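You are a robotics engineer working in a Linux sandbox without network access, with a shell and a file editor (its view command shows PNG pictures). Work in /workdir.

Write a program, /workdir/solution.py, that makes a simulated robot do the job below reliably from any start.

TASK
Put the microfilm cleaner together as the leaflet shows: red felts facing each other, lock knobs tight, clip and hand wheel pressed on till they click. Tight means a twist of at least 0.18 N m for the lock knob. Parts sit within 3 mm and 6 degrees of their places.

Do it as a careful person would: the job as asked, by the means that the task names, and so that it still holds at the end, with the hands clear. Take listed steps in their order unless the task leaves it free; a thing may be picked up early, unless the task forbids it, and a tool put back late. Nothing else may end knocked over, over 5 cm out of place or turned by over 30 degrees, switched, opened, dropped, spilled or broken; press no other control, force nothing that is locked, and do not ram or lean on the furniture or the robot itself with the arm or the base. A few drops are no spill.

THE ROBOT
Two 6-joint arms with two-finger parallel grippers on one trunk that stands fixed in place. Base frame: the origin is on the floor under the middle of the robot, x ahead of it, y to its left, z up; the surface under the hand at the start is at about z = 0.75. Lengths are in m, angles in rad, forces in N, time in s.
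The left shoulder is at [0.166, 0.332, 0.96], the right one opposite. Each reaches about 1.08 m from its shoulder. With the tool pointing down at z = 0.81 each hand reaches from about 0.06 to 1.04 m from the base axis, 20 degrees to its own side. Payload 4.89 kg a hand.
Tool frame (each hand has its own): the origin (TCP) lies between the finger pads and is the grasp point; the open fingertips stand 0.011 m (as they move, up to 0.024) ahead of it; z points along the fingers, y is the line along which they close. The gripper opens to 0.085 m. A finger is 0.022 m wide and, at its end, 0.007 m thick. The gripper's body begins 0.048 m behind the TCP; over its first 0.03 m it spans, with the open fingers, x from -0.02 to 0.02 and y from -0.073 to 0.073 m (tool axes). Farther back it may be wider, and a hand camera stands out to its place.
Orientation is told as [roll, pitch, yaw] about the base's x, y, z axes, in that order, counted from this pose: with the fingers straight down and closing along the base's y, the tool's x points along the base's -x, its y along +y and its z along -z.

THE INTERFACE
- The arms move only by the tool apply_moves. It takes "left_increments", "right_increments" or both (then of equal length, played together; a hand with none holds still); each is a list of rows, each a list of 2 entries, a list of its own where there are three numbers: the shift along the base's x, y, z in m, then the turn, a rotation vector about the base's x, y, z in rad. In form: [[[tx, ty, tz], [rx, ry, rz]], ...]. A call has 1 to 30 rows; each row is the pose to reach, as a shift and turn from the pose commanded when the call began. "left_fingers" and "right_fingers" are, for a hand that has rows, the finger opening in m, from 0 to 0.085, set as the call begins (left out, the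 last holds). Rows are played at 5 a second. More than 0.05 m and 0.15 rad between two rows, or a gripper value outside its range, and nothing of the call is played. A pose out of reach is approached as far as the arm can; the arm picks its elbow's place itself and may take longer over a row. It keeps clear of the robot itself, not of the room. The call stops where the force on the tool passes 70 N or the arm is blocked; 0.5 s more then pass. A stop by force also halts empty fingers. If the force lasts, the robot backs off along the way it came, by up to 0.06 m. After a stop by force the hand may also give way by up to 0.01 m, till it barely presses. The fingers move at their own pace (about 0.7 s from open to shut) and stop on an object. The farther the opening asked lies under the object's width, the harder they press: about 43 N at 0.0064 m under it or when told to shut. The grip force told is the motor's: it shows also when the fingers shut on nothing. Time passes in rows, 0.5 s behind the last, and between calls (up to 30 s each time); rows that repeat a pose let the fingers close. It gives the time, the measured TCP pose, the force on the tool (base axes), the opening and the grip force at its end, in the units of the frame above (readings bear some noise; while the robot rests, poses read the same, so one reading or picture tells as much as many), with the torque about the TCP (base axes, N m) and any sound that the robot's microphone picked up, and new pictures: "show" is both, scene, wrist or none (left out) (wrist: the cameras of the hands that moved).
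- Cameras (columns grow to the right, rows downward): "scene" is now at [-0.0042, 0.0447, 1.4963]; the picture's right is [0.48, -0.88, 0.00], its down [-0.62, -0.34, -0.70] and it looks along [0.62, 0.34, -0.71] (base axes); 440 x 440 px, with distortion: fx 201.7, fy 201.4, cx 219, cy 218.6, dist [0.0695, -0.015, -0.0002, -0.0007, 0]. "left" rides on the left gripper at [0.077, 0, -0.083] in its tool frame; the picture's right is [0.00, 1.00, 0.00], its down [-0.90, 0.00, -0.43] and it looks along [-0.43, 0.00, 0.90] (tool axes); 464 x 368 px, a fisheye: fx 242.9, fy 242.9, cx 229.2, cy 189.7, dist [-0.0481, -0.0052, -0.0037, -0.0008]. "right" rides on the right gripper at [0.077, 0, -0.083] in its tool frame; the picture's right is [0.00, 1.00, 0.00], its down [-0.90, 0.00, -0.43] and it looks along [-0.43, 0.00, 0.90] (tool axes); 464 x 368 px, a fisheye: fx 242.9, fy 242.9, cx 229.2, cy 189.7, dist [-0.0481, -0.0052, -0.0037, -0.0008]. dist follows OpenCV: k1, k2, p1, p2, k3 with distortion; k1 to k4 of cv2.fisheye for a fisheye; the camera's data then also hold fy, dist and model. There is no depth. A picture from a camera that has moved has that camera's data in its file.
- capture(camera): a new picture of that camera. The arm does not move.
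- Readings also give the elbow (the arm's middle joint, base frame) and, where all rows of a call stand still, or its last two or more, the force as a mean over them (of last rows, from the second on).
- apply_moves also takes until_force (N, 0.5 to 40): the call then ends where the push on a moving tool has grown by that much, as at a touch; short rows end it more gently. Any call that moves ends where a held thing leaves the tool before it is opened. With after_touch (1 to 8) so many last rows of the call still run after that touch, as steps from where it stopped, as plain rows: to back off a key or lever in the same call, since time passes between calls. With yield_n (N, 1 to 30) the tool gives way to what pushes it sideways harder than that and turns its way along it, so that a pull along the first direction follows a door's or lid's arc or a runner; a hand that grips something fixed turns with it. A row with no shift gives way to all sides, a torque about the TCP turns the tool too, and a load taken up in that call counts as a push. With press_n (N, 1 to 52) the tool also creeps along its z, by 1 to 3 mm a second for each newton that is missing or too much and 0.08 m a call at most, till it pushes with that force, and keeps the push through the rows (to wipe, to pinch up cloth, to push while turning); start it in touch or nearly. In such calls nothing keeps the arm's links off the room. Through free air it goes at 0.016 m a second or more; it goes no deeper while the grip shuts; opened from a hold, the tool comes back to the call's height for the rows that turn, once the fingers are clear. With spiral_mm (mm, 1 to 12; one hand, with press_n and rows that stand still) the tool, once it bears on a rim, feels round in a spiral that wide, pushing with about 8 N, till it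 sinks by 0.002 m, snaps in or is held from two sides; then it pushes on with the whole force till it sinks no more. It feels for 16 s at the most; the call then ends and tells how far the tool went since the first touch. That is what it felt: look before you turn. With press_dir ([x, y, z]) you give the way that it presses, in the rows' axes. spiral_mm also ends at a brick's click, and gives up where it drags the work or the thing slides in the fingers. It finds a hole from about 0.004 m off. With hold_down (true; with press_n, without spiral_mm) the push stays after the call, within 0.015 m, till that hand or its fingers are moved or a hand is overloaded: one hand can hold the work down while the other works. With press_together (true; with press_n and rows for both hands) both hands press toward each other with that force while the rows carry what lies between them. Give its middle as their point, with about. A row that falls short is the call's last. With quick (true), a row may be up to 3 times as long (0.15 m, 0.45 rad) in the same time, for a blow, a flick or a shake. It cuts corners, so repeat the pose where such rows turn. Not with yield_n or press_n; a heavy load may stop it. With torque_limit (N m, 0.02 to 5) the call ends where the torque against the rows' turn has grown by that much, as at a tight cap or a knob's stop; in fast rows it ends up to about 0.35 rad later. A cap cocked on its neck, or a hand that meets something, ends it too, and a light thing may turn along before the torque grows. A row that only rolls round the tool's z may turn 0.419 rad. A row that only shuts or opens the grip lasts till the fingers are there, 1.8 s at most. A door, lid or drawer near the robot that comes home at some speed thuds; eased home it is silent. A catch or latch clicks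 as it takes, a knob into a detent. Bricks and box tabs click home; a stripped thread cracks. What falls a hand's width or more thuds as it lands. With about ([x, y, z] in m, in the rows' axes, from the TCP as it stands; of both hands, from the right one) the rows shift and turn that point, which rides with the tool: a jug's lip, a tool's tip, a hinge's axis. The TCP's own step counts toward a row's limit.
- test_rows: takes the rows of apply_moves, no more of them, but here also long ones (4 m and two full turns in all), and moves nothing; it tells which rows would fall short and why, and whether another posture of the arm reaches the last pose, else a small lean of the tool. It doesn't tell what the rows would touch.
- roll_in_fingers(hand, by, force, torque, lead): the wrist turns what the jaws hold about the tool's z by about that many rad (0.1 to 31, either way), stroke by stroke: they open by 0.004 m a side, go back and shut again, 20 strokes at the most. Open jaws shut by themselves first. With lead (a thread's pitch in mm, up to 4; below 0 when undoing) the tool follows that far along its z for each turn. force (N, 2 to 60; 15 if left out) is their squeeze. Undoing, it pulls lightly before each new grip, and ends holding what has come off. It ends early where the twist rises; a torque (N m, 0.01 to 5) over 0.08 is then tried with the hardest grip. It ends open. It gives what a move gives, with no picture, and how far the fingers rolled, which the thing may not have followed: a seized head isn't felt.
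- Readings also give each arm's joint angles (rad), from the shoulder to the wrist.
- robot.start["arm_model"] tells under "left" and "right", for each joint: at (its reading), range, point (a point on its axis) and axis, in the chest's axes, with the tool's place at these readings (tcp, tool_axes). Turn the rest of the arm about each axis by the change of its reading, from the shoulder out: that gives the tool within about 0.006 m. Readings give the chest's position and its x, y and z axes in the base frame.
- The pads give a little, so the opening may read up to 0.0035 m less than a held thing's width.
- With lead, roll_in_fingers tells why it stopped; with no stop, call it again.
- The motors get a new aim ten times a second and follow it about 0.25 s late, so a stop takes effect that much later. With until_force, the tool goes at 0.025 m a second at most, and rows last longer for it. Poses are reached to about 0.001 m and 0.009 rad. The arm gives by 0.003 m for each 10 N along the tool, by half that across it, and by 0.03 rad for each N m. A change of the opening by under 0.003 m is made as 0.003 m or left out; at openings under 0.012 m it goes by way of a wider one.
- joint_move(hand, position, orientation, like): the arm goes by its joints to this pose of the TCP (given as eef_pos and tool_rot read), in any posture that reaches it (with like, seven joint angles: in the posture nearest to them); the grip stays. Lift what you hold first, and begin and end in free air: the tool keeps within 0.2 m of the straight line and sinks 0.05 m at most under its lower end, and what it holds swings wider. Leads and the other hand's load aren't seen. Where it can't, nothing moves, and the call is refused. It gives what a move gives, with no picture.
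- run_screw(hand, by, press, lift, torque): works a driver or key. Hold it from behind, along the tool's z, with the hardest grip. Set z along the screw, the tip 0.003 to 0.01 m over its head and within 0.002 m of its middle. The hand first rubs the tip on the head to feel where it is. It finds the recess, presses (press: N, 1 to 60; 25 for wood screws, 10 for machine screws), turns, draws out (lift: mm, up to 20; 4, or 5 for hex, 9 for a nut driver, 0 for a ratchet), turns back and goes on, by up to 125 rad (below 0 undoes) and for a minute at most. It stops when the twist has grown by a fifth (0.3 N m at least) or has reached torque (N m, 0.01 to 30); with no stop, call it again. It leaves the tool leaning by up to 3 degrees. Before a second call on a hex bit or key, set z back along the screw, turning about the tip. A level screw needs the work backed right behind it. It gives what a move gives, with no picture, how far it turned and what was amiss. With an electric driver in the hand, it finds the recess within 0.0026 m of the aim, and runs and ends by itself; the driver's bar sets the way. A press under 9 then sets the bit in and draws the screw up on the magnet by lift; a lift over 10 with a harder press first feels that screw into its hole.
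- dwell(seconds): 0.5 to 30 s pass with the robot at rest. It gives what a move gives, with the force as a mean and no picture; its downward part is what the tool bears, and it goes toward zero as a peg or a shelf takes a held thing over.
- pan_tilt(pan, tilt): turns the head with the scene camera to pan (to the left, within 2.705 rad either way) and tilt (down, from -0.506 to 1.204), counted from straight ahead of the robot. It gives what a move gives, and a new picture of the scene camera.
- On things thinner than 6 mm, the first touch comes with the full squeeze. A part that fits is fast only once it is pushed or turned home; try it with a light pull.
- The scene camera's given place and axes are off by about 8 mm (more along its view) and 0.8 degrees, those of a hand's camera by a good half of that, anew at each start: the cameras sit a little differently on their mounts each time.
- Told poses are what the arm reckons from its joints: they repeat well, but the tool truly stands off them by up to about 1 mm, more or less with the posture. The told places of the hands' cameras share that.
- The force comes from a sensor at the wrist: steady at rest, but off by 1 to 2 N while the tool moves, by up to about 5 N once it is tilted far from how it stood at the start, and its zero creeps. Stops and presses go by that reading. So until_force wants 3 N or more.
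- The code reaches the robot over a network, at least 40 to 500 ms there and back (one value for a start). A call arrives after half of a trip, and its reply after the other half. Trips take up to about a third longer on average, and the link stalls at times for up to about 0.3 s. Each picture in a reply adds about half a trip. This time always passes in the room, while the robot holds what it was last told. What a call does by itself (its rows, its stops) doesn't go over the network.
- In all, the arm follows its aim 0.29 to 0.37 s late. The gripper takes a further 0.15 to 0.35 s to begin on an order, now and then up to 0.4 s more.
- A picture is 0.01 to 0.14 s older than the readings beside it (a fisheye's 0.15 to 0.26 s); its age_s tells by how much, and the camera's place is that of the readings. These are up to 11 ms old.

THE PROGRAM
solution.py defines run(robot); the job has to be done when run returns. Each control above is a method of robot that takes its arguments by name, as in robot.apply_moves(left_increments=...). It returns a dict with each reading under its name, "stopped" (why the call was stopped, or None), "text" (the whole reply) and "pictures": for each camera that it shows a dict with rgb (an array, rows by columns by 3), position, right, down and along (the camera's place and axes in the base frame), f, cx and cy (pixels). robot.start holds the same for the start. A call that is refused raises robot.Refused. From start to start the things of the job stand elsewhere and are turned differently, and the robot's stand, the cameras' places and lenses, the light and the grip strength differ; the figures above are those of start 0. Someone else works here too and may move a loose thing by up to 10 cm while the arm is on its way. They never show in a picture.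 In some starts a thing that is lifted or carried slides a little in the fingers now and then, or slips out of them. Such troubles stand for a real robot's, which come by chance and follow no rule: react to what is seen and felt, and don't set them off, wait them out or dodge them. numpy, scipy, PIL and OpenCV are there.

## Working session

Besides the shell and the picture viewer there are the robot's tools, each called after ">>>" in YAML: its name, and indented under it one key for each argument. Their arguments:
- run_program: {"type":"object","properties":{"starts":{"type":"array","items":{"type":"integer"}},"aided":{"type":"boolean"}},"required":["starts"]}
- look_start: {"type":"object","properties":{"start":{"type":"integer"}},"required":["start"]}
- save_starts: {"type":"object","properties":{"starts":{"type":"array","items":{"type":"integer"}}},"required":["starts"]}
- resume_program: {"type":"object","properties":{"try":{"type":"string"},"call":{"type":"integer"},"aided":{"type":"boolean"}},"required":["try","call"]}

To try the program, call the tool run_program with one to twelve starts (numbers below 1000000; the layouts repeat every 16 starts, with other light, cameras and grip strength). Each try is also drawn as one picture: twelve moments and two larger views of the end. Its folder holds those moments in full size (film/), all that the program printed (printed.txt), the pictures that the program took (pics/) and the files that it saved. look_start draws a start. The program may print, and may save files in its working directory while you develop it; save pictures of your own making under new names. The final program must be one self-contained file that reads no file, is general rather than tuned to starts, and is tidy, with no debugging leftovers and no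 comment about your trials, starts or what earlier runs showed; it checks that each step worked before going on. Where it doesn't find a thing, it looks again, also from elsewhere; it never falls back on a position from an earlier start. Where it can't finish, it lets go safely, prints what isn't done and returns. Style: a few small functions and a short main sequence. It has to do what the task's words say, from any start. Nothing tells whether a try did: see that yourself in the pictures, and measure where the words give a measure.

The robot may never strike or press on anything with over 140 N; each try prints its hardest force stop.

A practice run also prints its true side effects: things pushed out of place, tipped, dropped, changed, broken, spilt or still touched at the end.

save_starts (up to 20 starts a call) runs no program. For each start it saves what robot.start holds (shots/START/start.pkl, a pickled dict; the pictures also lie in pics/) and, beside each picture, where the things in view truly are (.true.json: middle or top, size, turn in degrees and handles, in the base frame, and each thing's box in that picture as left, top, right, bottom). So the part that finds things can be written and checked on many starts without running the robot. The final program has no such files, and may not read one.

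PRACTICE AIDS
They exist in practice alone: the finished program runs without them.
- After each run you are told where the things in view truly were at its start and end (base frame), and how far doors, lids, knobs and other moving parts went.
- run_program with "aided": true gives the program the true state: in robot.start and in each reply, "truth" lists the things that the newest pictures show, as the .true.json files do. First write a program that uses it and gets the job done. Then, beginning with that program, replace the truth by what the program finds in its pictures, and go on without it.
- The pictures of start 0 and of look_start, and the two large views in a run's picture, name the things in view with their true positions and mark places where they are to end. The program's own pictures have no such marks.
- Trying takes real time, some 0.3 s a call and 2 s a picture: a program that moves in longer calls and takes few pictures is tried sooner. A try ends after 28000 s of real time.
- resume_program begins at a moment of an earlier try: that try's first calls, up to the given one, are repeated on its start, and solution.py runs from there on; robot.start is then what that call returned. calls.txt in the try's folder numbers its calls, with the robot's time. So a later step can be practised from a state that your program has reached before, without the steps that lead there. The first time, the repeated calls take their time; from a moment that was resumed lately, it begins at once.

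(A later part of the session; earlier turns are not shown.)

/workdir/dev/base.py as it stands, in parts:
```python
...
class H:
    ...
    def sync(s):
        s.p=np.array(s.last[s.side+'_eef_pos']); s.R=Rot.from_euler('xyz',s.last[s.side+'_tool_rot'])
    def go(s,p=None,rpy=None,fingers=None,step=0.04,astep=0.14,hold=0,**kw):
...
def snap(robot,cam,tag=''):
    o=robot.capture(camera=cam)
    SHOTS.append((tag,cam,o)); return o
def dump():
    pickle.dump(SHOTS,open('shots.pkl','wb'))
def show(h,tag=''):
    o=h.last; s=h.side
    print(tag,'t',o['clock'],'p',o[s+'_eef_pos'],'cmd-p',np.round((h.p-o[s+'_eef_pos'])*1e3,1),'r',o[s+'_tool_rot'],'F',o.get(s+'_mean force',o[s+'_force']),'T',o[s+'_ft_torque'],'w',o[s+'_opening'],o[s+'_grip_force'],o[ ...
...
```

```bash
cd /workdir; cat $(ls -d runs/* | tail -1)/printed.txt | cut -c1-500 | sed 's/stopped in row [0-9]* (left hand)://; s/; the commanded pose now lies[^{]*//'
```

```text
roll t 243.3 p [0.6434, 0.4846, 0.8523] cmd-p [0. 0. 0.] r [0.014, -0.008, 0.484] F [-0.01, 0.02, -1.23] T [0.01, 0.02, -0.01] w 0.0459 0.0 the twist at the wrist rose to the torque asked for {'fingers rolled': 7.295, 'strokes': 5}
['fingers rolled: 7.295', 'strokes: 5', 'stopped: the twist at the wrist rose to the torque asked for']
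TRUE [([0.643, 0.485, 0.831], 176.0, 0)]
regrip t 246.0 p [0.6434, 0.4849, 0.8525] cmd-p [ 0.  -0.3 -0.2] r [0.004, 0.0, 0.48] F [0.33, 0.45, -0.52] T [0.15, 0.17, 0.06] w 0.0308 40.7 None {}
twist t 247.5 p [0.6434, 0.4849, 0.8525] cmd-p [ 0.  -0.3 -0.2] r [0.004, 0.0, 0.471] F [0.33, -0.28, -0.84] T [0.15, 0.02, -0.09] w 0.0308 40.8 None {}
twist t 249.2 p [0.6434, 0.4848, 0.8525] cmd-p [ 0.  -0.2 -0.2] r [0.006, 0.0, 0.464] F [0.37, -0.24, -0.69] T [-0.01, 0.04, 0.06] w 0.0308 40.6 None {}
twist t 250.9 p [0.6434, 0.4849, 0.8524] cmd-p [ 0.  -0.3 -0.1] r [0.002, 0.0, 0.456] F [0.5, -0.18, -1.05] T [0.23, 0.18, 0.04] w 0.0308 40.5 None {}
twist t 252.4 p [0.6435, 0.4849, 0.8524] cmd-p [-0.1 -0.3 -0.1] r [0.002, 0.0, 0.445] F [-0.14, -0.04, -0.48] T [-0.23, -0.27, -0.1] w 0.0308 40.6 None {}
twist t 253.9 p [0.6435, 0.4849, 0.8524] cmd-p [-0.1 -0.3 -0.1] r [0.004, 0.0, 0.433] F [0.17, -0.38, -0.61] T [0.22, 0.07, -0.11] w 0.0305 39.9 None {}
TRUE [([0.643, 0.485, 0.831], 176.0, 0)]
at t 266.4 p [0.6855, -0.0503, 0.8009] cmd-p [-0.3 -0.2  0.1] r [0.002, 0.0, 1.499] F [1.0, 0.3, -1.0] T [-0.05, 0.14, -0.01] w 0.0504 0.0 None {}
grip t 268.8 p [0.6855, -0.0503, 0.8012] cmd-p [-0.3 -0.2 -0.2] r [0.002, 0.002, 1.499] F [1.02, 0.13, -1.15] T [-0.03, 0.11, -0.01] w 0.03 40.4 None {}
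above felt t 275.7 p [0.569, 0.4055, 0.8497] cmd-p [ 0.1 -0.3  0.3] r [0.002, 0.003, -0.002] F [-0.5, 0.0, 0.1] T [0.01, -0.07, -0.02] w 0.03 41.2 None {}
down (seat 0.8310) t 278.2 p [0.5688, 0.4052, 0.8381] cmd-p [0. 0. 0.] r [0.002, 0.003, -0.002] F [0.9, 0.2, 1.4] T [-0.04, 0.08, -0.01] w 0.03 40.6  the force on the tool changed by as much as was asked{}
spiral t 283.6 p [0.5661, 0.4057, 0.831] cmd-p [0. 0. 0.] r [-0.002, 0.003, 0.005] F [-0.14, -0.28, 6.46] T [0.09, 0.09, 0.0] w 0.03 40.7  it sank and bears again, or is held from two sides; the commanded pose is now the measured one {'the left tool went since the first touch': [-0.0026, 0.0003, -0.0071]}
TRUE [([0.886, 0.131, 0.77], 104.0, 0), ([0.567, 0.405, 0.8], -90.0, 0)]
at t 294.5 p [0.7606, 0.9068, 0.7769] cmd-p [-0.1 -0.3  0.1] r [0.005, 0.002, 0.716] F [1.2, 0.2, -0.1] T [-0.03, 0.16, 0.0] w 0.0448 0.1 None {}
grip t 296.6 p [0.7606, 0.9067, 0.7773] cmd-p [-0.1 -0.2 -0.3] r [0.005, 0.0, 0.716] F [1.11, 0.28, 0.03] T [-0.03, 0.13, 0.0] w 0.028 41.4 None {}
above clip t 304.2 p [0.5561, 0.4053, 0.8653] cmd-p [ 0.3 -0.1 -0.3] r [-0.002, -0.002, 1.573] F [0.0, 0.3, 0.0] T [-0.04, -0.03, -0.01] w 0.028 40.9 None {}
down (seat 0.8485) t 306.9 p [0.5562, 0.4051, 0.8499] cmd-p [0. 0. 0.] r [0.0, -0.002, 1.573] F [0.5, 0.3, 1.5] T [-0.09, 0.08, 0.0] w 0.028 40.4  the force on the tool changed by as much as was asked{}
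press t 309.1 p [0.5564, 0.4058, 0.8485] cmd-p [0. 0. 0.] r [-0.002, -0.003, 1.573] F [-3.85, 1.22, 23.47] T [-0.15, 0.35, -0.03] w 0.028 40.8 None {'heard': 'snap'}
TRUE [([0.556, 0.405, 0.827], -90.0, 0)]
press t 311.8 p [0.5565, 0.4056, 0.8457] cmd-p [0. 0. 0.] r [-0.003, -0.005, 1.572] F [-9.16, -0.51, 44.07] T [-0.1, 0.39, 0.02] w 0.028 41.0 None {}
TRUE [([0.556, 0.405, 0.827], -90.0, 0)]
TRUE [([0.556, 0.405, 0.827], -90.0, 0)]
at t 323.6 p [0.6627, 0.8601, 0.7712] cmd-p [ 0.6  0.8 18.8] r [0.002, 0.005, 0.002] F [0.7, 0.2, -0.5] T [-0.04, 0.08, 0.01] w 0.0496 0.0 None {}
grip t 325.7 p [0.663, 0.8608, 0.7734] cmd-p [ 0.3  0.1 16.6] r [0.002, 0.003, 0.002] F [0.61, -0.43, 2.01] T [0.02, 0.26, 0.0] w 0.0336 40.3 None {}
above dust t 332.6 p [0.5562, 0.5099, 0.8461] cmd-p [ 0.2  0.3 18.9] r [0.002, 0.003, 0.002] F [0.3, 0.8, -0.5] T [-0.11, 0.04, -0.01] w 0.0336 40.7 None {}
down (seat 0.8230) t 336.6 p [0.5559, 0.5096, 0.8065] cmd-p [0. 0. 0.] r [0.0, 0.003, 0.002] F [1.3, 0.5, -0.1] T [-0.05, 0.09, 0.0] w 0.0336 40.4  the force on the tool changed by as much as was asked{}
TRUE [([0.556, 0.51, 0.802], -170.0, 0)]
at t 347.9 p [0.4711, 0.7876, 0.7921] cmd-p [-0.3 -0.3 -0.1] r [0.0, 0.004, 0.002] F [0.2, 0.3, -0.3] T [-0.04, 0.01, -0.01] w 0.0445 0.1 None {}
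grip t 350.0 p [0.4711, 0.7876, 0.7921] cmd-p [-0.3 -0.3 -0.1] r [0.0, 0.004, 0.002] F [0.24, 0.21, -0.03] T [-0.05, 0.01, -0.01] w 0.0221 40.9 None {}
above guide t 357.2 p [0.5567, 0.33, 0.8666] cmd-p [-0.3  0.2  0.4] r [0.005, 0.004, 1.569] F [-0.4, -0.3, 0.3] T [0.04, -0.08, 0.0] w 0.0221 40.8 None {}
down (seat 0.8250) t 361.2 p [0.5567, 0.3303, 0.825] cmd-p [0. 0. 0.] r [0.007, 0.004, 1.569] F [0.2, -0.7, 0.2] T [0.1, -0.03, -0.01] w 0.0221 40.7  the force on the tool changed by as much as was asked{}
TRUE [([0.556, 0.33, 0.803], -65.0, 0)]
at t 371.6 p [0.571, 0.0208, 0.7759] cmd-p [ 0.3 -0.1  0.1] r [0.0, -0.002, -0.176] F [0.9, 0.2, -0.6] T [-0.02, 0.12, -0.01] w 0.07 0.0 None {}
grip t 373.8 p [0.5711, 0.0208, 0.7762] cmd-p [ 0.2 -0.1 -0.2] r [-0.002, -0.002, -0.176] F [0.94, -0.12, -0.78] T [0.05, 0.13, 0.0] w 0.0501 40.4 None {}
above wheel t 380.9 p [0.5563, 0.2738, 0.8321] cmd-p [ 0.1  0.4 -0.1] r [-0.004, -0.005, -1.566] F [1.4, 0.5, -0.8] T [-0.08, 0.19, -0.01] w 0.0501 40.0 None {}
down (seat 0.8090) t 383.8 p [0.5566, 0.2742, 0.8107] cmd-p [0. 0. 0.] r [-0.004, -0.005, -1.566] F [1.2, -0.2, 0.7] T [0.02, 0.13, -0.01] w 0.0501 40.3  the force on the tool changed by as much as was asked{}
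press t 385.9 p [0.5569, 0.2742, 0.8088] cmd-p [0. 0. 0.] r [0.0, -0.004, -1.565] F [-3.74, 1.56, 22.93] T [0.0, 0.14, 0.0] w 0.0501 40.5 None {}
TRUE [([0.556, 0.274, 0.804], -89.0, 0)]
press t 388.6 p [0.5571, 0.2737, 0.8013] cmd-p [0. 0. 0.] r [0.0, 0.0, -1.567] F [-6.54, 0.2, 40.64] T [0.09, 0.35, -0.02] w 0.0501 40.6 None {}
TRUE [([0.556, 0.274, 0.804], -89.0, 0)]
TRUE [([0.556, 0.274, 0.804], -89.0, 0)]
```

```bash
cd /workdir; cat > dev/e7.py <<'E'
def spin(L,by,step,**kw):
    n=int(np.ceil(abs(by)/step))
    rows=[[[0,0,-0.001*abs(by)/6.283*k/n*kw.get('lead',0)],[0,0,by*k/n]] for k in range(1,n+1)]
    kw.pop('lead',None)
    L.last=L.r.apply_moves(left_increments=rows,**kw); L.sync()
def ky(o): return [(t['centre'][2],t['yaw']) for t in o['truth'] if t['name']=='lock knob' and t['centre'][2]>0.8]
def run(robot):
    L=H(robot,'left')
    L.go(rpy=[0,0,L.last['left_tool_rot'][2]],fingers=0.04); snap(robot,'left')
    spin(L,4.4,0.41); show(L,'back'); print(ky(L.last))
    L.go(fingers=0.030); show(L,'grip')
    spin(L,-4.4,0.41,lead=1,torque_limit=0.15); show(L,'turn'); print(ky(L.last))
    L.go(fingers=0.04); show(L,'open')
    spin(L,4.4,0.41); show(L,'back'); print(ky(L.last))
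    L.go(fingers=0.0); show(L,'grip')
    spin(L,-2.4,0.2,lead=1,torque_limit=0.15); show(L,'turn'); print(ky(L.last))
    for k in range(20):
        spin(L,-0.1,0.05); o=L.last
        print(o['clock'],o['left_tool_rot'],o['left_ft_torque'],ky(o),o.get('heard'),o['stopped'], robot.dwell(seconds=0.5)['left_ft_torque'])
        if o.get('heard'): break
    dump()
E
cat dev/base.py dev/e5.py dev/e7.py > solution.py
```

```text
(no output)
```

>>> resume_program:
  try: "007_start3"
  call: 46
  aided: true

```text
start 3: the program ran to its end; ended at 267 s after 49 calls; force stops 0; side effects: fc knob1 is still touched; picture: runs/009_start3/film.png
truly, at the start (base frame, m): film platter middle [0.677, 0.724, 0.769], turned -120.0 degrees; film platter middle [0.683, 0.098, 0.769], turned -63.0 degrees; film roll middle [0.447, 0.3, 0.767], turned 128.0 degrees; empty core middle [0.433, 0.54, 0.767], turned -177.0 degrees; guide roller middle [0.47, 0.786, 0.77], turned -153.0 degrees; dust roller middle [0.663, 0.86, 0.769], turned -171.0 degrees; felt pad block middle [0.886, 0.131, 0.77], turned 104.0 degrees; felt pad block middle [0.685, -0.048, 0.77], turned -4.0 degrees; lock knob middle [0.875, 0.665, 0.759], turned -164.0 degrees; lock knob middle [0.825, -0.011, 0.759], turned -142.0 degrees; pad clip middle [0.76, 0.906, 0.756], turned -139.0 degrees; hand wheel middle [0.571, 0.021, 0.77], turned -10.0 degrees; cleaner deck middle [0.61, 0.4, 0.79], turned -90.0 degrees; leaflet middle [0.829, 0.4, 0.883], turned -90.0 degrees
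truly, at the end (base frame, m): film platter middle [0.643, 0.485, 0.802], turned -90.0 degrees; film platter middle [0.683, 0.098, 0.769], turned -63.0 degrees; film roll middle [0.642, 0.486, 0.803], turned 128.0 degrees; empty core middle [0.433, 0.54, 0.767], turned -177.0 degrees; felt pad block middle [0.886, 0.131, 0.77], turned 104.0 degrees; felt pad block middle [0.685, -0.048, 0.77], turned -4.0 degrees; lock knob middle [0.643, 0.485, 0.831], turned 151.0 degrees; hand wheel middle [0.571, 0.021, 0.77], turned -10.0 degrees; cleaner deck middle [0.61, 0.4, 0.79], turned -90.0 degrees; leaflet middle [0.829, 0.4, 0.883], turned -90.0 degrees; lamp three post middle [1.03, 0.55, 1.012], turned to 0.0 degrees (shut -25.0, open 25.0)
truly, parts that move: lamp three post turns from -25 (shut) to 25 (open) degrees: 0 at the start, 0 to 0 on the way, 0 at the end
, 0.485, 0.8518] cmd-p [ 0.7 -0.1  0.1] r [0.0, 0.006, -2.007] F [1.13, 0.43, -0.79] T [0.02, 0.13, 0.0] w 0.04 0.1 None {}
back t 207.7 p [0.6428, 0.4854, 0.8519] cmd-p [0. 0. 0.] r [-0.002, 0.003, 2.396] F [-0.1, -0.4, 0.4] T [0.07, -0.03, -0.01] w 0.04 0.1 None {}
[(0.832, 24.0)]
grip t 209.5 p [0.643, 0.4853, 0.852] cmd-p [-0.2  0.1 -0.1] r [-0.004, 0.003, 2.391] F [0.7, 0.24, 0.51] T [0.11, -0.05, -0.01] w 0.0297 40.5 None {}
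turn t 212.9 p [0.6438, 0.485, 0.8517] cmd-p [0. 0. 0.] r [-0.001, 0.003, -0.012] F [4.2, 2.1, -0.5] T [-0.02, 0.0, 0.02] w 0.0297 40.7 None {}
[(0.831, -113.0)]
214.2 [-0.002, 0.002, -0.112] [-0.07, 0.07, 0.01] [(0.831, -119.0)] None None [-0.05, 0.06, 0.02]
216.9 [-0.004, 0.002, -0.211] [-0.03, 0.06, 0.03] [(0.831, -125.0)] None None [-0.02, -0.01, 0.02]
219.6 [-0.003, 0.0, -0.311] [-0.03, 0.06, 0.02] [(0.831, -130.0)] None None [-0.02, 0.07, 0.02]
222.3 [-0.005, 0.0, -0.412] [0.04, 0.1, 0.02] [(0.831, -136.0)] None None [-0.02, 0.1, 0.02]
225.1 [-0.005, 0.0, -0.515] [-0.18, -0.09, 0.04] [(0.831, -142.0)] None None [-0.11, -0.12, 0.01]
227.8 [-0.005, 0.002, -0.612] [-0.11, 0.08, 0.03] [(0.831, -148.0)] None None [-0.23, 0.06, 0.01]
230.5 [-0.007, 0.0, -0.716] [-0.07, 0.07, 0.0] [(0.831, -154.0)] None None [-0.04, 0.06, 0.0]
233.2 [-0.007, 0.002, -0.81] [0.08, 0.01, 0.03] [(0.831, -159.0)] None None [0.09, -0.01, 0.0]
236.0 [-0.005, 0.0, -0.911] [-0.27, 0.0, 0.04] [(0.831, -165.0)] None None [-0.3, -0.02, -0.01]
238.7 [-0.004, 0.0, -1.009] [0.08, 0.08, 0.1] [(0.831, -171.0)] None None [0.03, 0.3, 0.04]
241.4 [-0.004, 0.0, -1.11] [-0.12, 0.25, 0.11] [(0.831, -176.0)] None None [-0.12, 0.41, 0.02]
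244.1 [0.0, 0.0, -1.204] [0.05, -0.21, 0.19] [(0.831, 178.0)] None None [-0.12, -0.02, 0.08]
246.8 [0.002, 0.002, -1.304] [0.09, -0.43, 0.34] [(0.831, 173.0)] None None [0.04, -0.45, 0.14]
249.5 [0.002, 0.004, -1.398] [0.06, 0.02, 0.47] [(0.831, 168.0)] None None [-0.01, -0.1, 0.25]
252.2 [0.004, 0.005, -1.492] [0.11, 0.22, 0.61] [(0.831, 163.0)] None None [0.15, -0.26, 0.23]
254.9 [0.004, 0.004, -1.587] [-0.1, 0.01, 0.7] [(0.831, 158.0)] None None [0.13, 0.4, 0.46]
257.7 [0.002, 0.003, -1.686] [0.03, -0.13, 0.84] [(0.831, 153.0)] None None [0.0, -0.24, 0.42]
260.3 [0.003, 0.003, -1.782] [0.13, 0.08, 0.71] [(0.831, 152.0)] None None [-0.12, -0.5, 0.44]
263.1 [0.0, 0.002, -1.886] [-0.03, -0.1, 0.7] [(0.831, 151.0)] None None [-0.2, -0.27, 0.53]
265.8 [0.004, 0.007, -1.993] [-0.02, -0.03, 0.54] [(0.831, 151.0)] None None [0.2, 0.31, 0.23]
```

```bash
cd /workdir; cat $(ls -d runs/* | tail -1)/printed.txt | cut -c1-400 | sed 's/stopped in row [0-9]* (left hand)://; s/; the commanded pose now lies[^{]*//'
```

```text
back t 198.0 p [0.6433, 0.4848, 0.8524] cmd-p [0. 0. 0.] r [0.0, 0.004, 2.389] F [0.3, 0.0, 0.0] T [0.0, 0.02, 0.0] w 0.04 0.0 None {}
[(0.832, -84.0)]
grip t 199.5 p [0.6435, 0.485, 0.8526] cmd-p [-0.2 -0.2 -0.2] r [0.0, 0.005, 2.389] F [1.65, 0.77, 0.2] T [-0.07, 0.04, -0.02] w 0.0319 18.8 None {}
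turn t 202.7 p [0.6435, 0.4849, 0.8519] cmd-p [0. 0. 0.] r [0.0, 0.006, -2.007] F [3.1, 2.1, -0.2] T [-0.06, 0.0, 0.03] w 0.0319 18.4 None {}
[(0.832, 24.0)]
open t 204.6 p [0.6428, 0.485, 0.8518] cmd-p [ 0.7 -0.1  0.1] r [0.0, 0.006, -2.007] F [1.13, 0.43, -0.79] T [0.02, 0.13, 0.0] w 0.04 0.1 None {}
back t 207.7 p [0.6428, 0.4854, 0.8519] cmd-p [0. 0. 0.] r [-0.002, 0.003, 2.396] F [-0.1, -0.4, 0.4] T [0.07, -0.03, -0.01] w 0.04 0.1 None {}
[(0.832, 24.0)]
grip t 209.5 p [0.643, 0.4853, 0.852] cmd-p [-0.2  0.1 -0.1] r [-0.004, 0.003, 2.391] F [0.7, 0.24, 0.51] T [0.11, -0.05, -0.01] w 0.0297 40.5 None {}
turn t 212.9 p [0.6438, 0.485, 0.8517] cmd-p [0. 0. 0.] r [-0.001, 0.003, -0.012] F [4.2, 2.1, -0.5] T [-0.02, 0.0, 0.02] w 0.0297 40.7 None {}
[(0.831, -113.0)]
214.2 [-0.002, 0.002, -0.112] [-0.07, 0.07, 0.01] [(0.831, -119.0)] None None [-0.05, 0.06, 0.02]
216.9 [-0.004, 0.002, -0.211] [-0.03, 0.06, 0.03] [(0.831, -125.0)] None None [-0.02, -0.01, 0.02]
219.6 [-0.003, 0.0, -0.311] [-0.03, 0.06, 0.02] [(0.831, -130.0)] None None [-0.02, 0.07, 0.02]
222.3 [-0.005, 0.0, -0.412] [0.04, 0.1, 0.02] [(0.831, -136.0)] None None [-0.02, 0.1, 0.02]
225.1 [-0.005, 0.0, -0.515] [-0.18, -0.09, 0.04] [(0.831, -142.0)] None None [-0.11, -0.12, 0.01]
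227.8 [-0.005, 0.002, -0.612] [-0.11, 0.08, 0.03] [(0.831, -148.0)] None None [-0.23, 0.06, 0.01]
230.5 [-0.007, 0.0, -0.716] [-0.07, 0.07, 0.0] [(0.831, -154.0)] None None [-0.04, 0.06, 0.0]
233.2 [-0.007, 0.002, -0.81] [0.08, 0.01, 0.03] [(0.831, -159.0)] None None [0.09, -0.01, 0.0]
236.0 [-0.005, 0.0, -0.911] [-0.27, 0.0, 0.04] [(0.831, -165.0)] None None [-0.3, -0.02, -0.01]
238.7 [-0.004, 0.0, -1.009] [0.08, 0.08, 0.1] [(0.831, -171.0)] None None [0.03, 0.3, 0.04]
241.4 [-0.004, 0.0, -1.11] [-0.12, 0.25, 0.11] [(0.831, -176.0)] None None [-0.12, 0.41, 0.02]
244.1 [0.0, 0.0, -1.204] [0.05, -0.21, 0.19] [(0.831, 178.0)] None None [-0.12, -0.02, 0.08]
246.8 [0.002, 0.002, -1.304] [0.09, -0.43, 0.34] [(0.831, 173.0)] None None [0.04, -0.45, 0.14]
249.5 [0.002, 0.004, -1.398] [0.06, 0.02, 0.47] [(0.831, 168.0)] None None [-0.01, -0.1, 0.25]
252.2 [0.004, 0.005, -1.492] [0.11, 0.22, 0.61] [(0.831, 163.0)] None None [0.15, -0.26, 0.23]
254.9 [0.004, 0.004, -1.587] [-0.1, 0.01, 0.7] [(0.831, 158.0)] None None [0.13, 0.4, 0.46]
257.7 [0.002, 0.003, -1.686] [0.03, -0.13, 0.84] [(0.831, 153.0)] None None [0.0, -0.24, 0.42]
260.3 [0.003, 0.003, -1.782] [0.13, 0.08, 0.71] [(0.831, 152.0)] None None [-0.12, -0.5, 0.44]
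263.1 [0.0, 0.002, -1.886] [-0.03, -0.1, 0.7] [(0.831, 151.0)] None None [-0.2, -0.27, 0.53]
265.8 [0.004, 0.007, -1.993] [-0.02, -0.03, 0.54] [(0.831, 151.0)] None None [0.2, 0.31, 0.23]
```

```bash
cd /workdir; ls; ls dev runs; cat dev/base.py; cat dev/cam.py; cat dev/cal0.py; cat lay.py
```

```text
dev
lay.py
pics
runs
shots
solution.py
start0
dev:
base.py
cal0.py
cal3.npy
cam.py
e1.py
e2.py
e3.py
e4.py
e5.py
e6.py
e7.py
meas.py
t.py
vw.py

runs:
002_start1
003_start3
004_start3
005_start3
006_start3
007_start3
008_start3
009_start3
import numpy as np, pickle
from scipy.spatial.transform import Rotation as Rot
R0 = np.diag([-1., 1., -1.])
class H:
    def __init__(s, robot, side):
        s.r=robot; s.side=side; s.last=robot.start
        s.p=np.array(robot.start[side+'_eef_pos']); s.R=Rot.from_euler('xyz',robot.start[side+'_tool_rot'])
    def sync(s):
        s.p=np.array(s.last[s.side+'_eef_pos']); s.R=Rot.from_euler('xyz',s.last[s.side+'_tool_rot'])
    def go(s,p=None,rpy=None,fingers=None,step=0.04,astep=0.14,hold=0,**kw):
        p=s.p if p is None else np.array(p,float)
        R=s.R if rpy is None else Rot.from_euler('xyz',rpy)
        d=p-s.p; w=(R*s.R.inv()).as_rotvec()
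        n=max(1,int(np.ceil(max(np.linalg.norm(d)/step,np.linalg.norm(w)/astep))))
        if n+hold>30:
            Rm=Rot.from_rotvec(w/2)*s.R
            s.go(s.p+d/2,Rm.as_euler('xyz'),fingers,step,astep)
            return s.go(p,R.as_euler('xyz'),fingers,step,astep,hold,**kw)
        rows=[[list(d*k/n),list(w*k/n)] for k in range(1,n+1)]
        rows+=[rows[-1]]*hold
        a={s.side+'_increments':rows}
        if fingers is not None: a[s.side+'_fingers']=fingers
        o=s.r.apply_moves(**a,**kw); s.last=o
        s.p=p; s.R=R
        if o['stopped']: s.sync()
        return o
SHOTS=[]
def snap(robot,cam,tag=''):
    o=robot.capture(camera=cam)
    SHOTS.append((tag,cam,o)); return o
def dump():
    pickle.dump(SHOTS,open('shots.pkl','wb'))
def show(h,tag=''):
    o=h.last; s=h.side
    print(tag,'t',o['clock'],'p',o[s+'_eef_pos'],'cmd-p',np.round((h.p-o[s+'_eef_pos'])*1e3,1),'r',o[s+'_tool_rot'],'F',o.get(s+'_mean force',o[s+'_force']),'T',o[s+'_ft_torque'],'w',o[s+'_opening'],o[s+'_grip_force'],o['stopped'],{k:v for k,v in o.items() if k not in KNOWN and not k.startswith(('left_','right_','left j','right j','stopped'))})
KNOWN={'stopped','text','clock','chest position','chest axes','head pan, tilt','truth','pictures','arm_model'}
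def fine(h,p,rpy,n=3):
    p=np.array(p,float); Rw=Rot.from_euler('xyz',rpy)
    h.go(p,rpy,hold=1); show(h,'  arrive')
    for i in range(n):
        e=p-h.last[h.side+'_eef_pos']; er=Rw*Rot.from_euler('xyz',h.last[h.side+'_tool_rot']).inv()
        if np.abs(e).max()<0.00015 and er.magnitude()<0.002: break
        h.go(h.p+e,(er*h.R).as_euler('xyz'),hold=1); show(h,'  fine')
def truth(o,name):
    print('TRUE',[(t['centre'],t['yaw'],t['tilt']) for t in o['truth'] if t['name']==name])
import numpy as np, cv2, pickle
from scipy.spatial.transform import Rotation as Rot
from scipy.ndimage import map_coordinates, gaussian_filter
from scipy.optimize import least_squares
class View:
    def __init__(s,pic,corr=np.zeros(6)):
        s.pic=pic; s.rgb=pic['rgb']
        A=np.array([pic['right'],pic['down'],pic['along']]).T
        u,_,v=np.linalg.svd(A); s.A0=u@v; s.p0=np.array(pic['position'])
        s.f=np.array([pic['f'],pic['fy']]); s.c=np.array([pic['cx'],pic['cy']]); s.k=pic['dist']
        s.set(corr)
    def set(s,c):
        s.p=s.p0+s.A0@c[:3]; s.A=s.A0@Rot.from_rotvec(c[3:6]).as_matrix(); return s
    def proj(s,P):
        q=(np.asarray(P)-s.p)@s.A
        r=np.hypot(q[...,0],q[...,1])+1e-12; t=np.arctan2(r,q[...,2]); t2=t*t;k=s.k
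        td=t*(1+t2*(k[0]+t2*(k[1]+t2*(k[2]+t2*k[3]))))
        return q[...,:2]*(td/r)[...,None]*s.f+s.c
    def ray(s,uv):
        m=(np.asarray(uv,float)-s.c)/s.f; td=np.linalg.norm(m,axis=-1)+1e-12; t=td.copy();k=s.k
        for _ in range(12):
            t2=t*t; t=td/(1+t2*(k[0]+t2*(k[1]+t2*(k[2]+t2*k[3]))))
        d=np.concatenate([m*(np.sin(t)/td)[...,None],np.cos(t)[...,None]],-1)
        return d@s.A.T
    def onplane(s,uv,z):
        d=s.ray(uv); return s.p+d*((z-s.p[2])/d[...,2])[...,None]
    def warp(s,P,interp=cv2.INTER_CUBIC):
        uv=s.proj(P).astype(np.float32); return cv2.remap(s.rgb,uv[...,0],uv[...,1],interp)
    def ortho(s,cx,cy,z,hx,hy,res):
        xs=cx+hx-np.arange(int(round(2*hx/res))+1)*res; ys=cy+hy-np.arange(int(round(2*hy/res))+1)*res
        X,Y=np.meshgrid(xs,ys,indexing='ij')
        return s.warp(np.stack([X,Y,X*0+z],-1))
def load(run):
    return [(t,View(o['pictures'][c]),o) for t,c,o in pickle.load(open(f'/workdir/runs/{run}/shots.pkl','rb'))]
import sys; sys.path.insert(0,'/workdir/dev')
from cam import *; from vw import *
np.set_printoptions(precision=2,suppress=True,linewidth=150)
S=load('004_start3'); S3=load('003_start3')
V=[v for t,v,o in S if t in('cal','dside','dtop','spin')]+[v for t,v,o in S3 if t=='deck']
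PL=np.array([[31,113],[-54,129],[-68,123],[-72.5,109],[-54.5,25],[-54.5,-18],[-68,-69],[-61,-83],[26,-110]])*1e-3
C=np.array([0.61,0.4,0.772])
def pts(PL,z):
    P=[];T=[]
    for a,b,n in zip(PL[:-1],PL[1:],[24,4,4,24,12,14,4,24]):
        t=np.linspace(0.15,0.85,n)[:,None] if n<5 else np.linspace(0.04,0.96,n)[:,None]
        P.append(a+(b-a)*t); T.append(np.tile((b-a)/np.linalg.norm(b-a),(n,1)))
    P=np.vstack(P);T=np.vstack(T)
    return C+np.c_[P,np.full(len(P),z)],np.c_[T,np.zeros(len(P))]
def measure(v,P,T,W):
    g=v.rgb[...,0].astype(float)
    uv=v.proj(P); t=v.proj(P+T*1e-3)-uv; t/=np.linalg.norm(t,axis=1)[:,None]; n=np.c_[-t[:,1],t[:,0]]
    s=np.arange(-W-4,W+4.01,0.25)
    Q=uv[:,None,None]+n[:,None,None]*s[None,:,None,None]+t[:,None,None]*np.arange(-2,2.1)[None,None,:,None]
    pr=map_coordinates(g,[Q[...,1],Q[...,0]],order=3,mode='nearest').mean(2)
    from scipy.ndimage import gaussian_filter1d
    pr=gaussian_filter1d(pr,2.4,axis=1)
    r=pr[:,16:-16]-(pr[:,6:-26]+pr[:,26:-6])/2
    r2=pr[:,16:-16]-np.maximum(pr[:,6:-26],pr[:,26:-6])
    i=np.clip(r.argmax(1),1,r.shape[1]-2); a=np.arange(len(P))
    d=0.5*(r[a,i-1]-r[a,i+1])/(r[a,i-1]-2*r[a,i]+r[a,i+1]-1e-9)
    off=s[16:-16][i]+np.clip(d,-1,1)*0.25
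    ok=(r2[a,i]>10)&(r2[a,i]>0.7*r[a,i])&(abs(off)<W-0.3)&(uv>4).all(1)&(uv<[460,364]).all(1)
    return ok,uv+n*off[:,None],n
x=np.r_[np.zeros(7),PL.ravel()]
for W in (5,3,2,1.5,1.5):
    P,T=pts(x[7:].reshape(-1,2),x[6])
    M=[measure(v.set(x[:6]),P,T,W) for v in V]
    def res(x,split=False):
        P,T=pts(x[7:].reshape(-1,2),x[6])
        r=[((v.set(x[:6]).proj(P[ok])-m[ok])*n[ok]).sum(1) for v,(ok,m,n) in zip(V,M)]
        if split: return r
        return np.concatenate(r+[(x[7:]-PL.ravel())*20])
    o=least_squares(res,x,loss='soft_l1',f_scale=0.15,x_scale=1e-3); x=o.x
    print(W,len(o.fun),np.median(abs(o.fun)),x[:7]*1e3)
print(x[7:].reshape(-1,2)*1e3)
print([ (len(r),round(float(np.median(abs(r))),2)) for r in res(x,True)])
np.save('/workdir/dev/cal3.npy',x)
import json,pickle,numpy as np
for s in range(16):
    T={}
    for c in ('scene','left','right'):
        for t in json.load(open(f'shots/{s}/pics/000_{c}.true.json'))['things']:
            T[(t['name'],tuple(t['centre']))]=t
    d=pickle.load(open(f'shots/{s}/start.pkl','rb'))
    print('---',s,d['left_eef_pos'],d['right_eef_pos'],d['chest position'],d['head pan, tilt'])
    for k,t in sorted(T.items()):
        print('   ',t['name'],t['centre'],t['size'],t['yaw'],t['tilt'],t['foot_top_z'],{k:v for k,v in t.items() if k not in('name','centre','size','yaw','tilt','foot_top_z','box')})
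```

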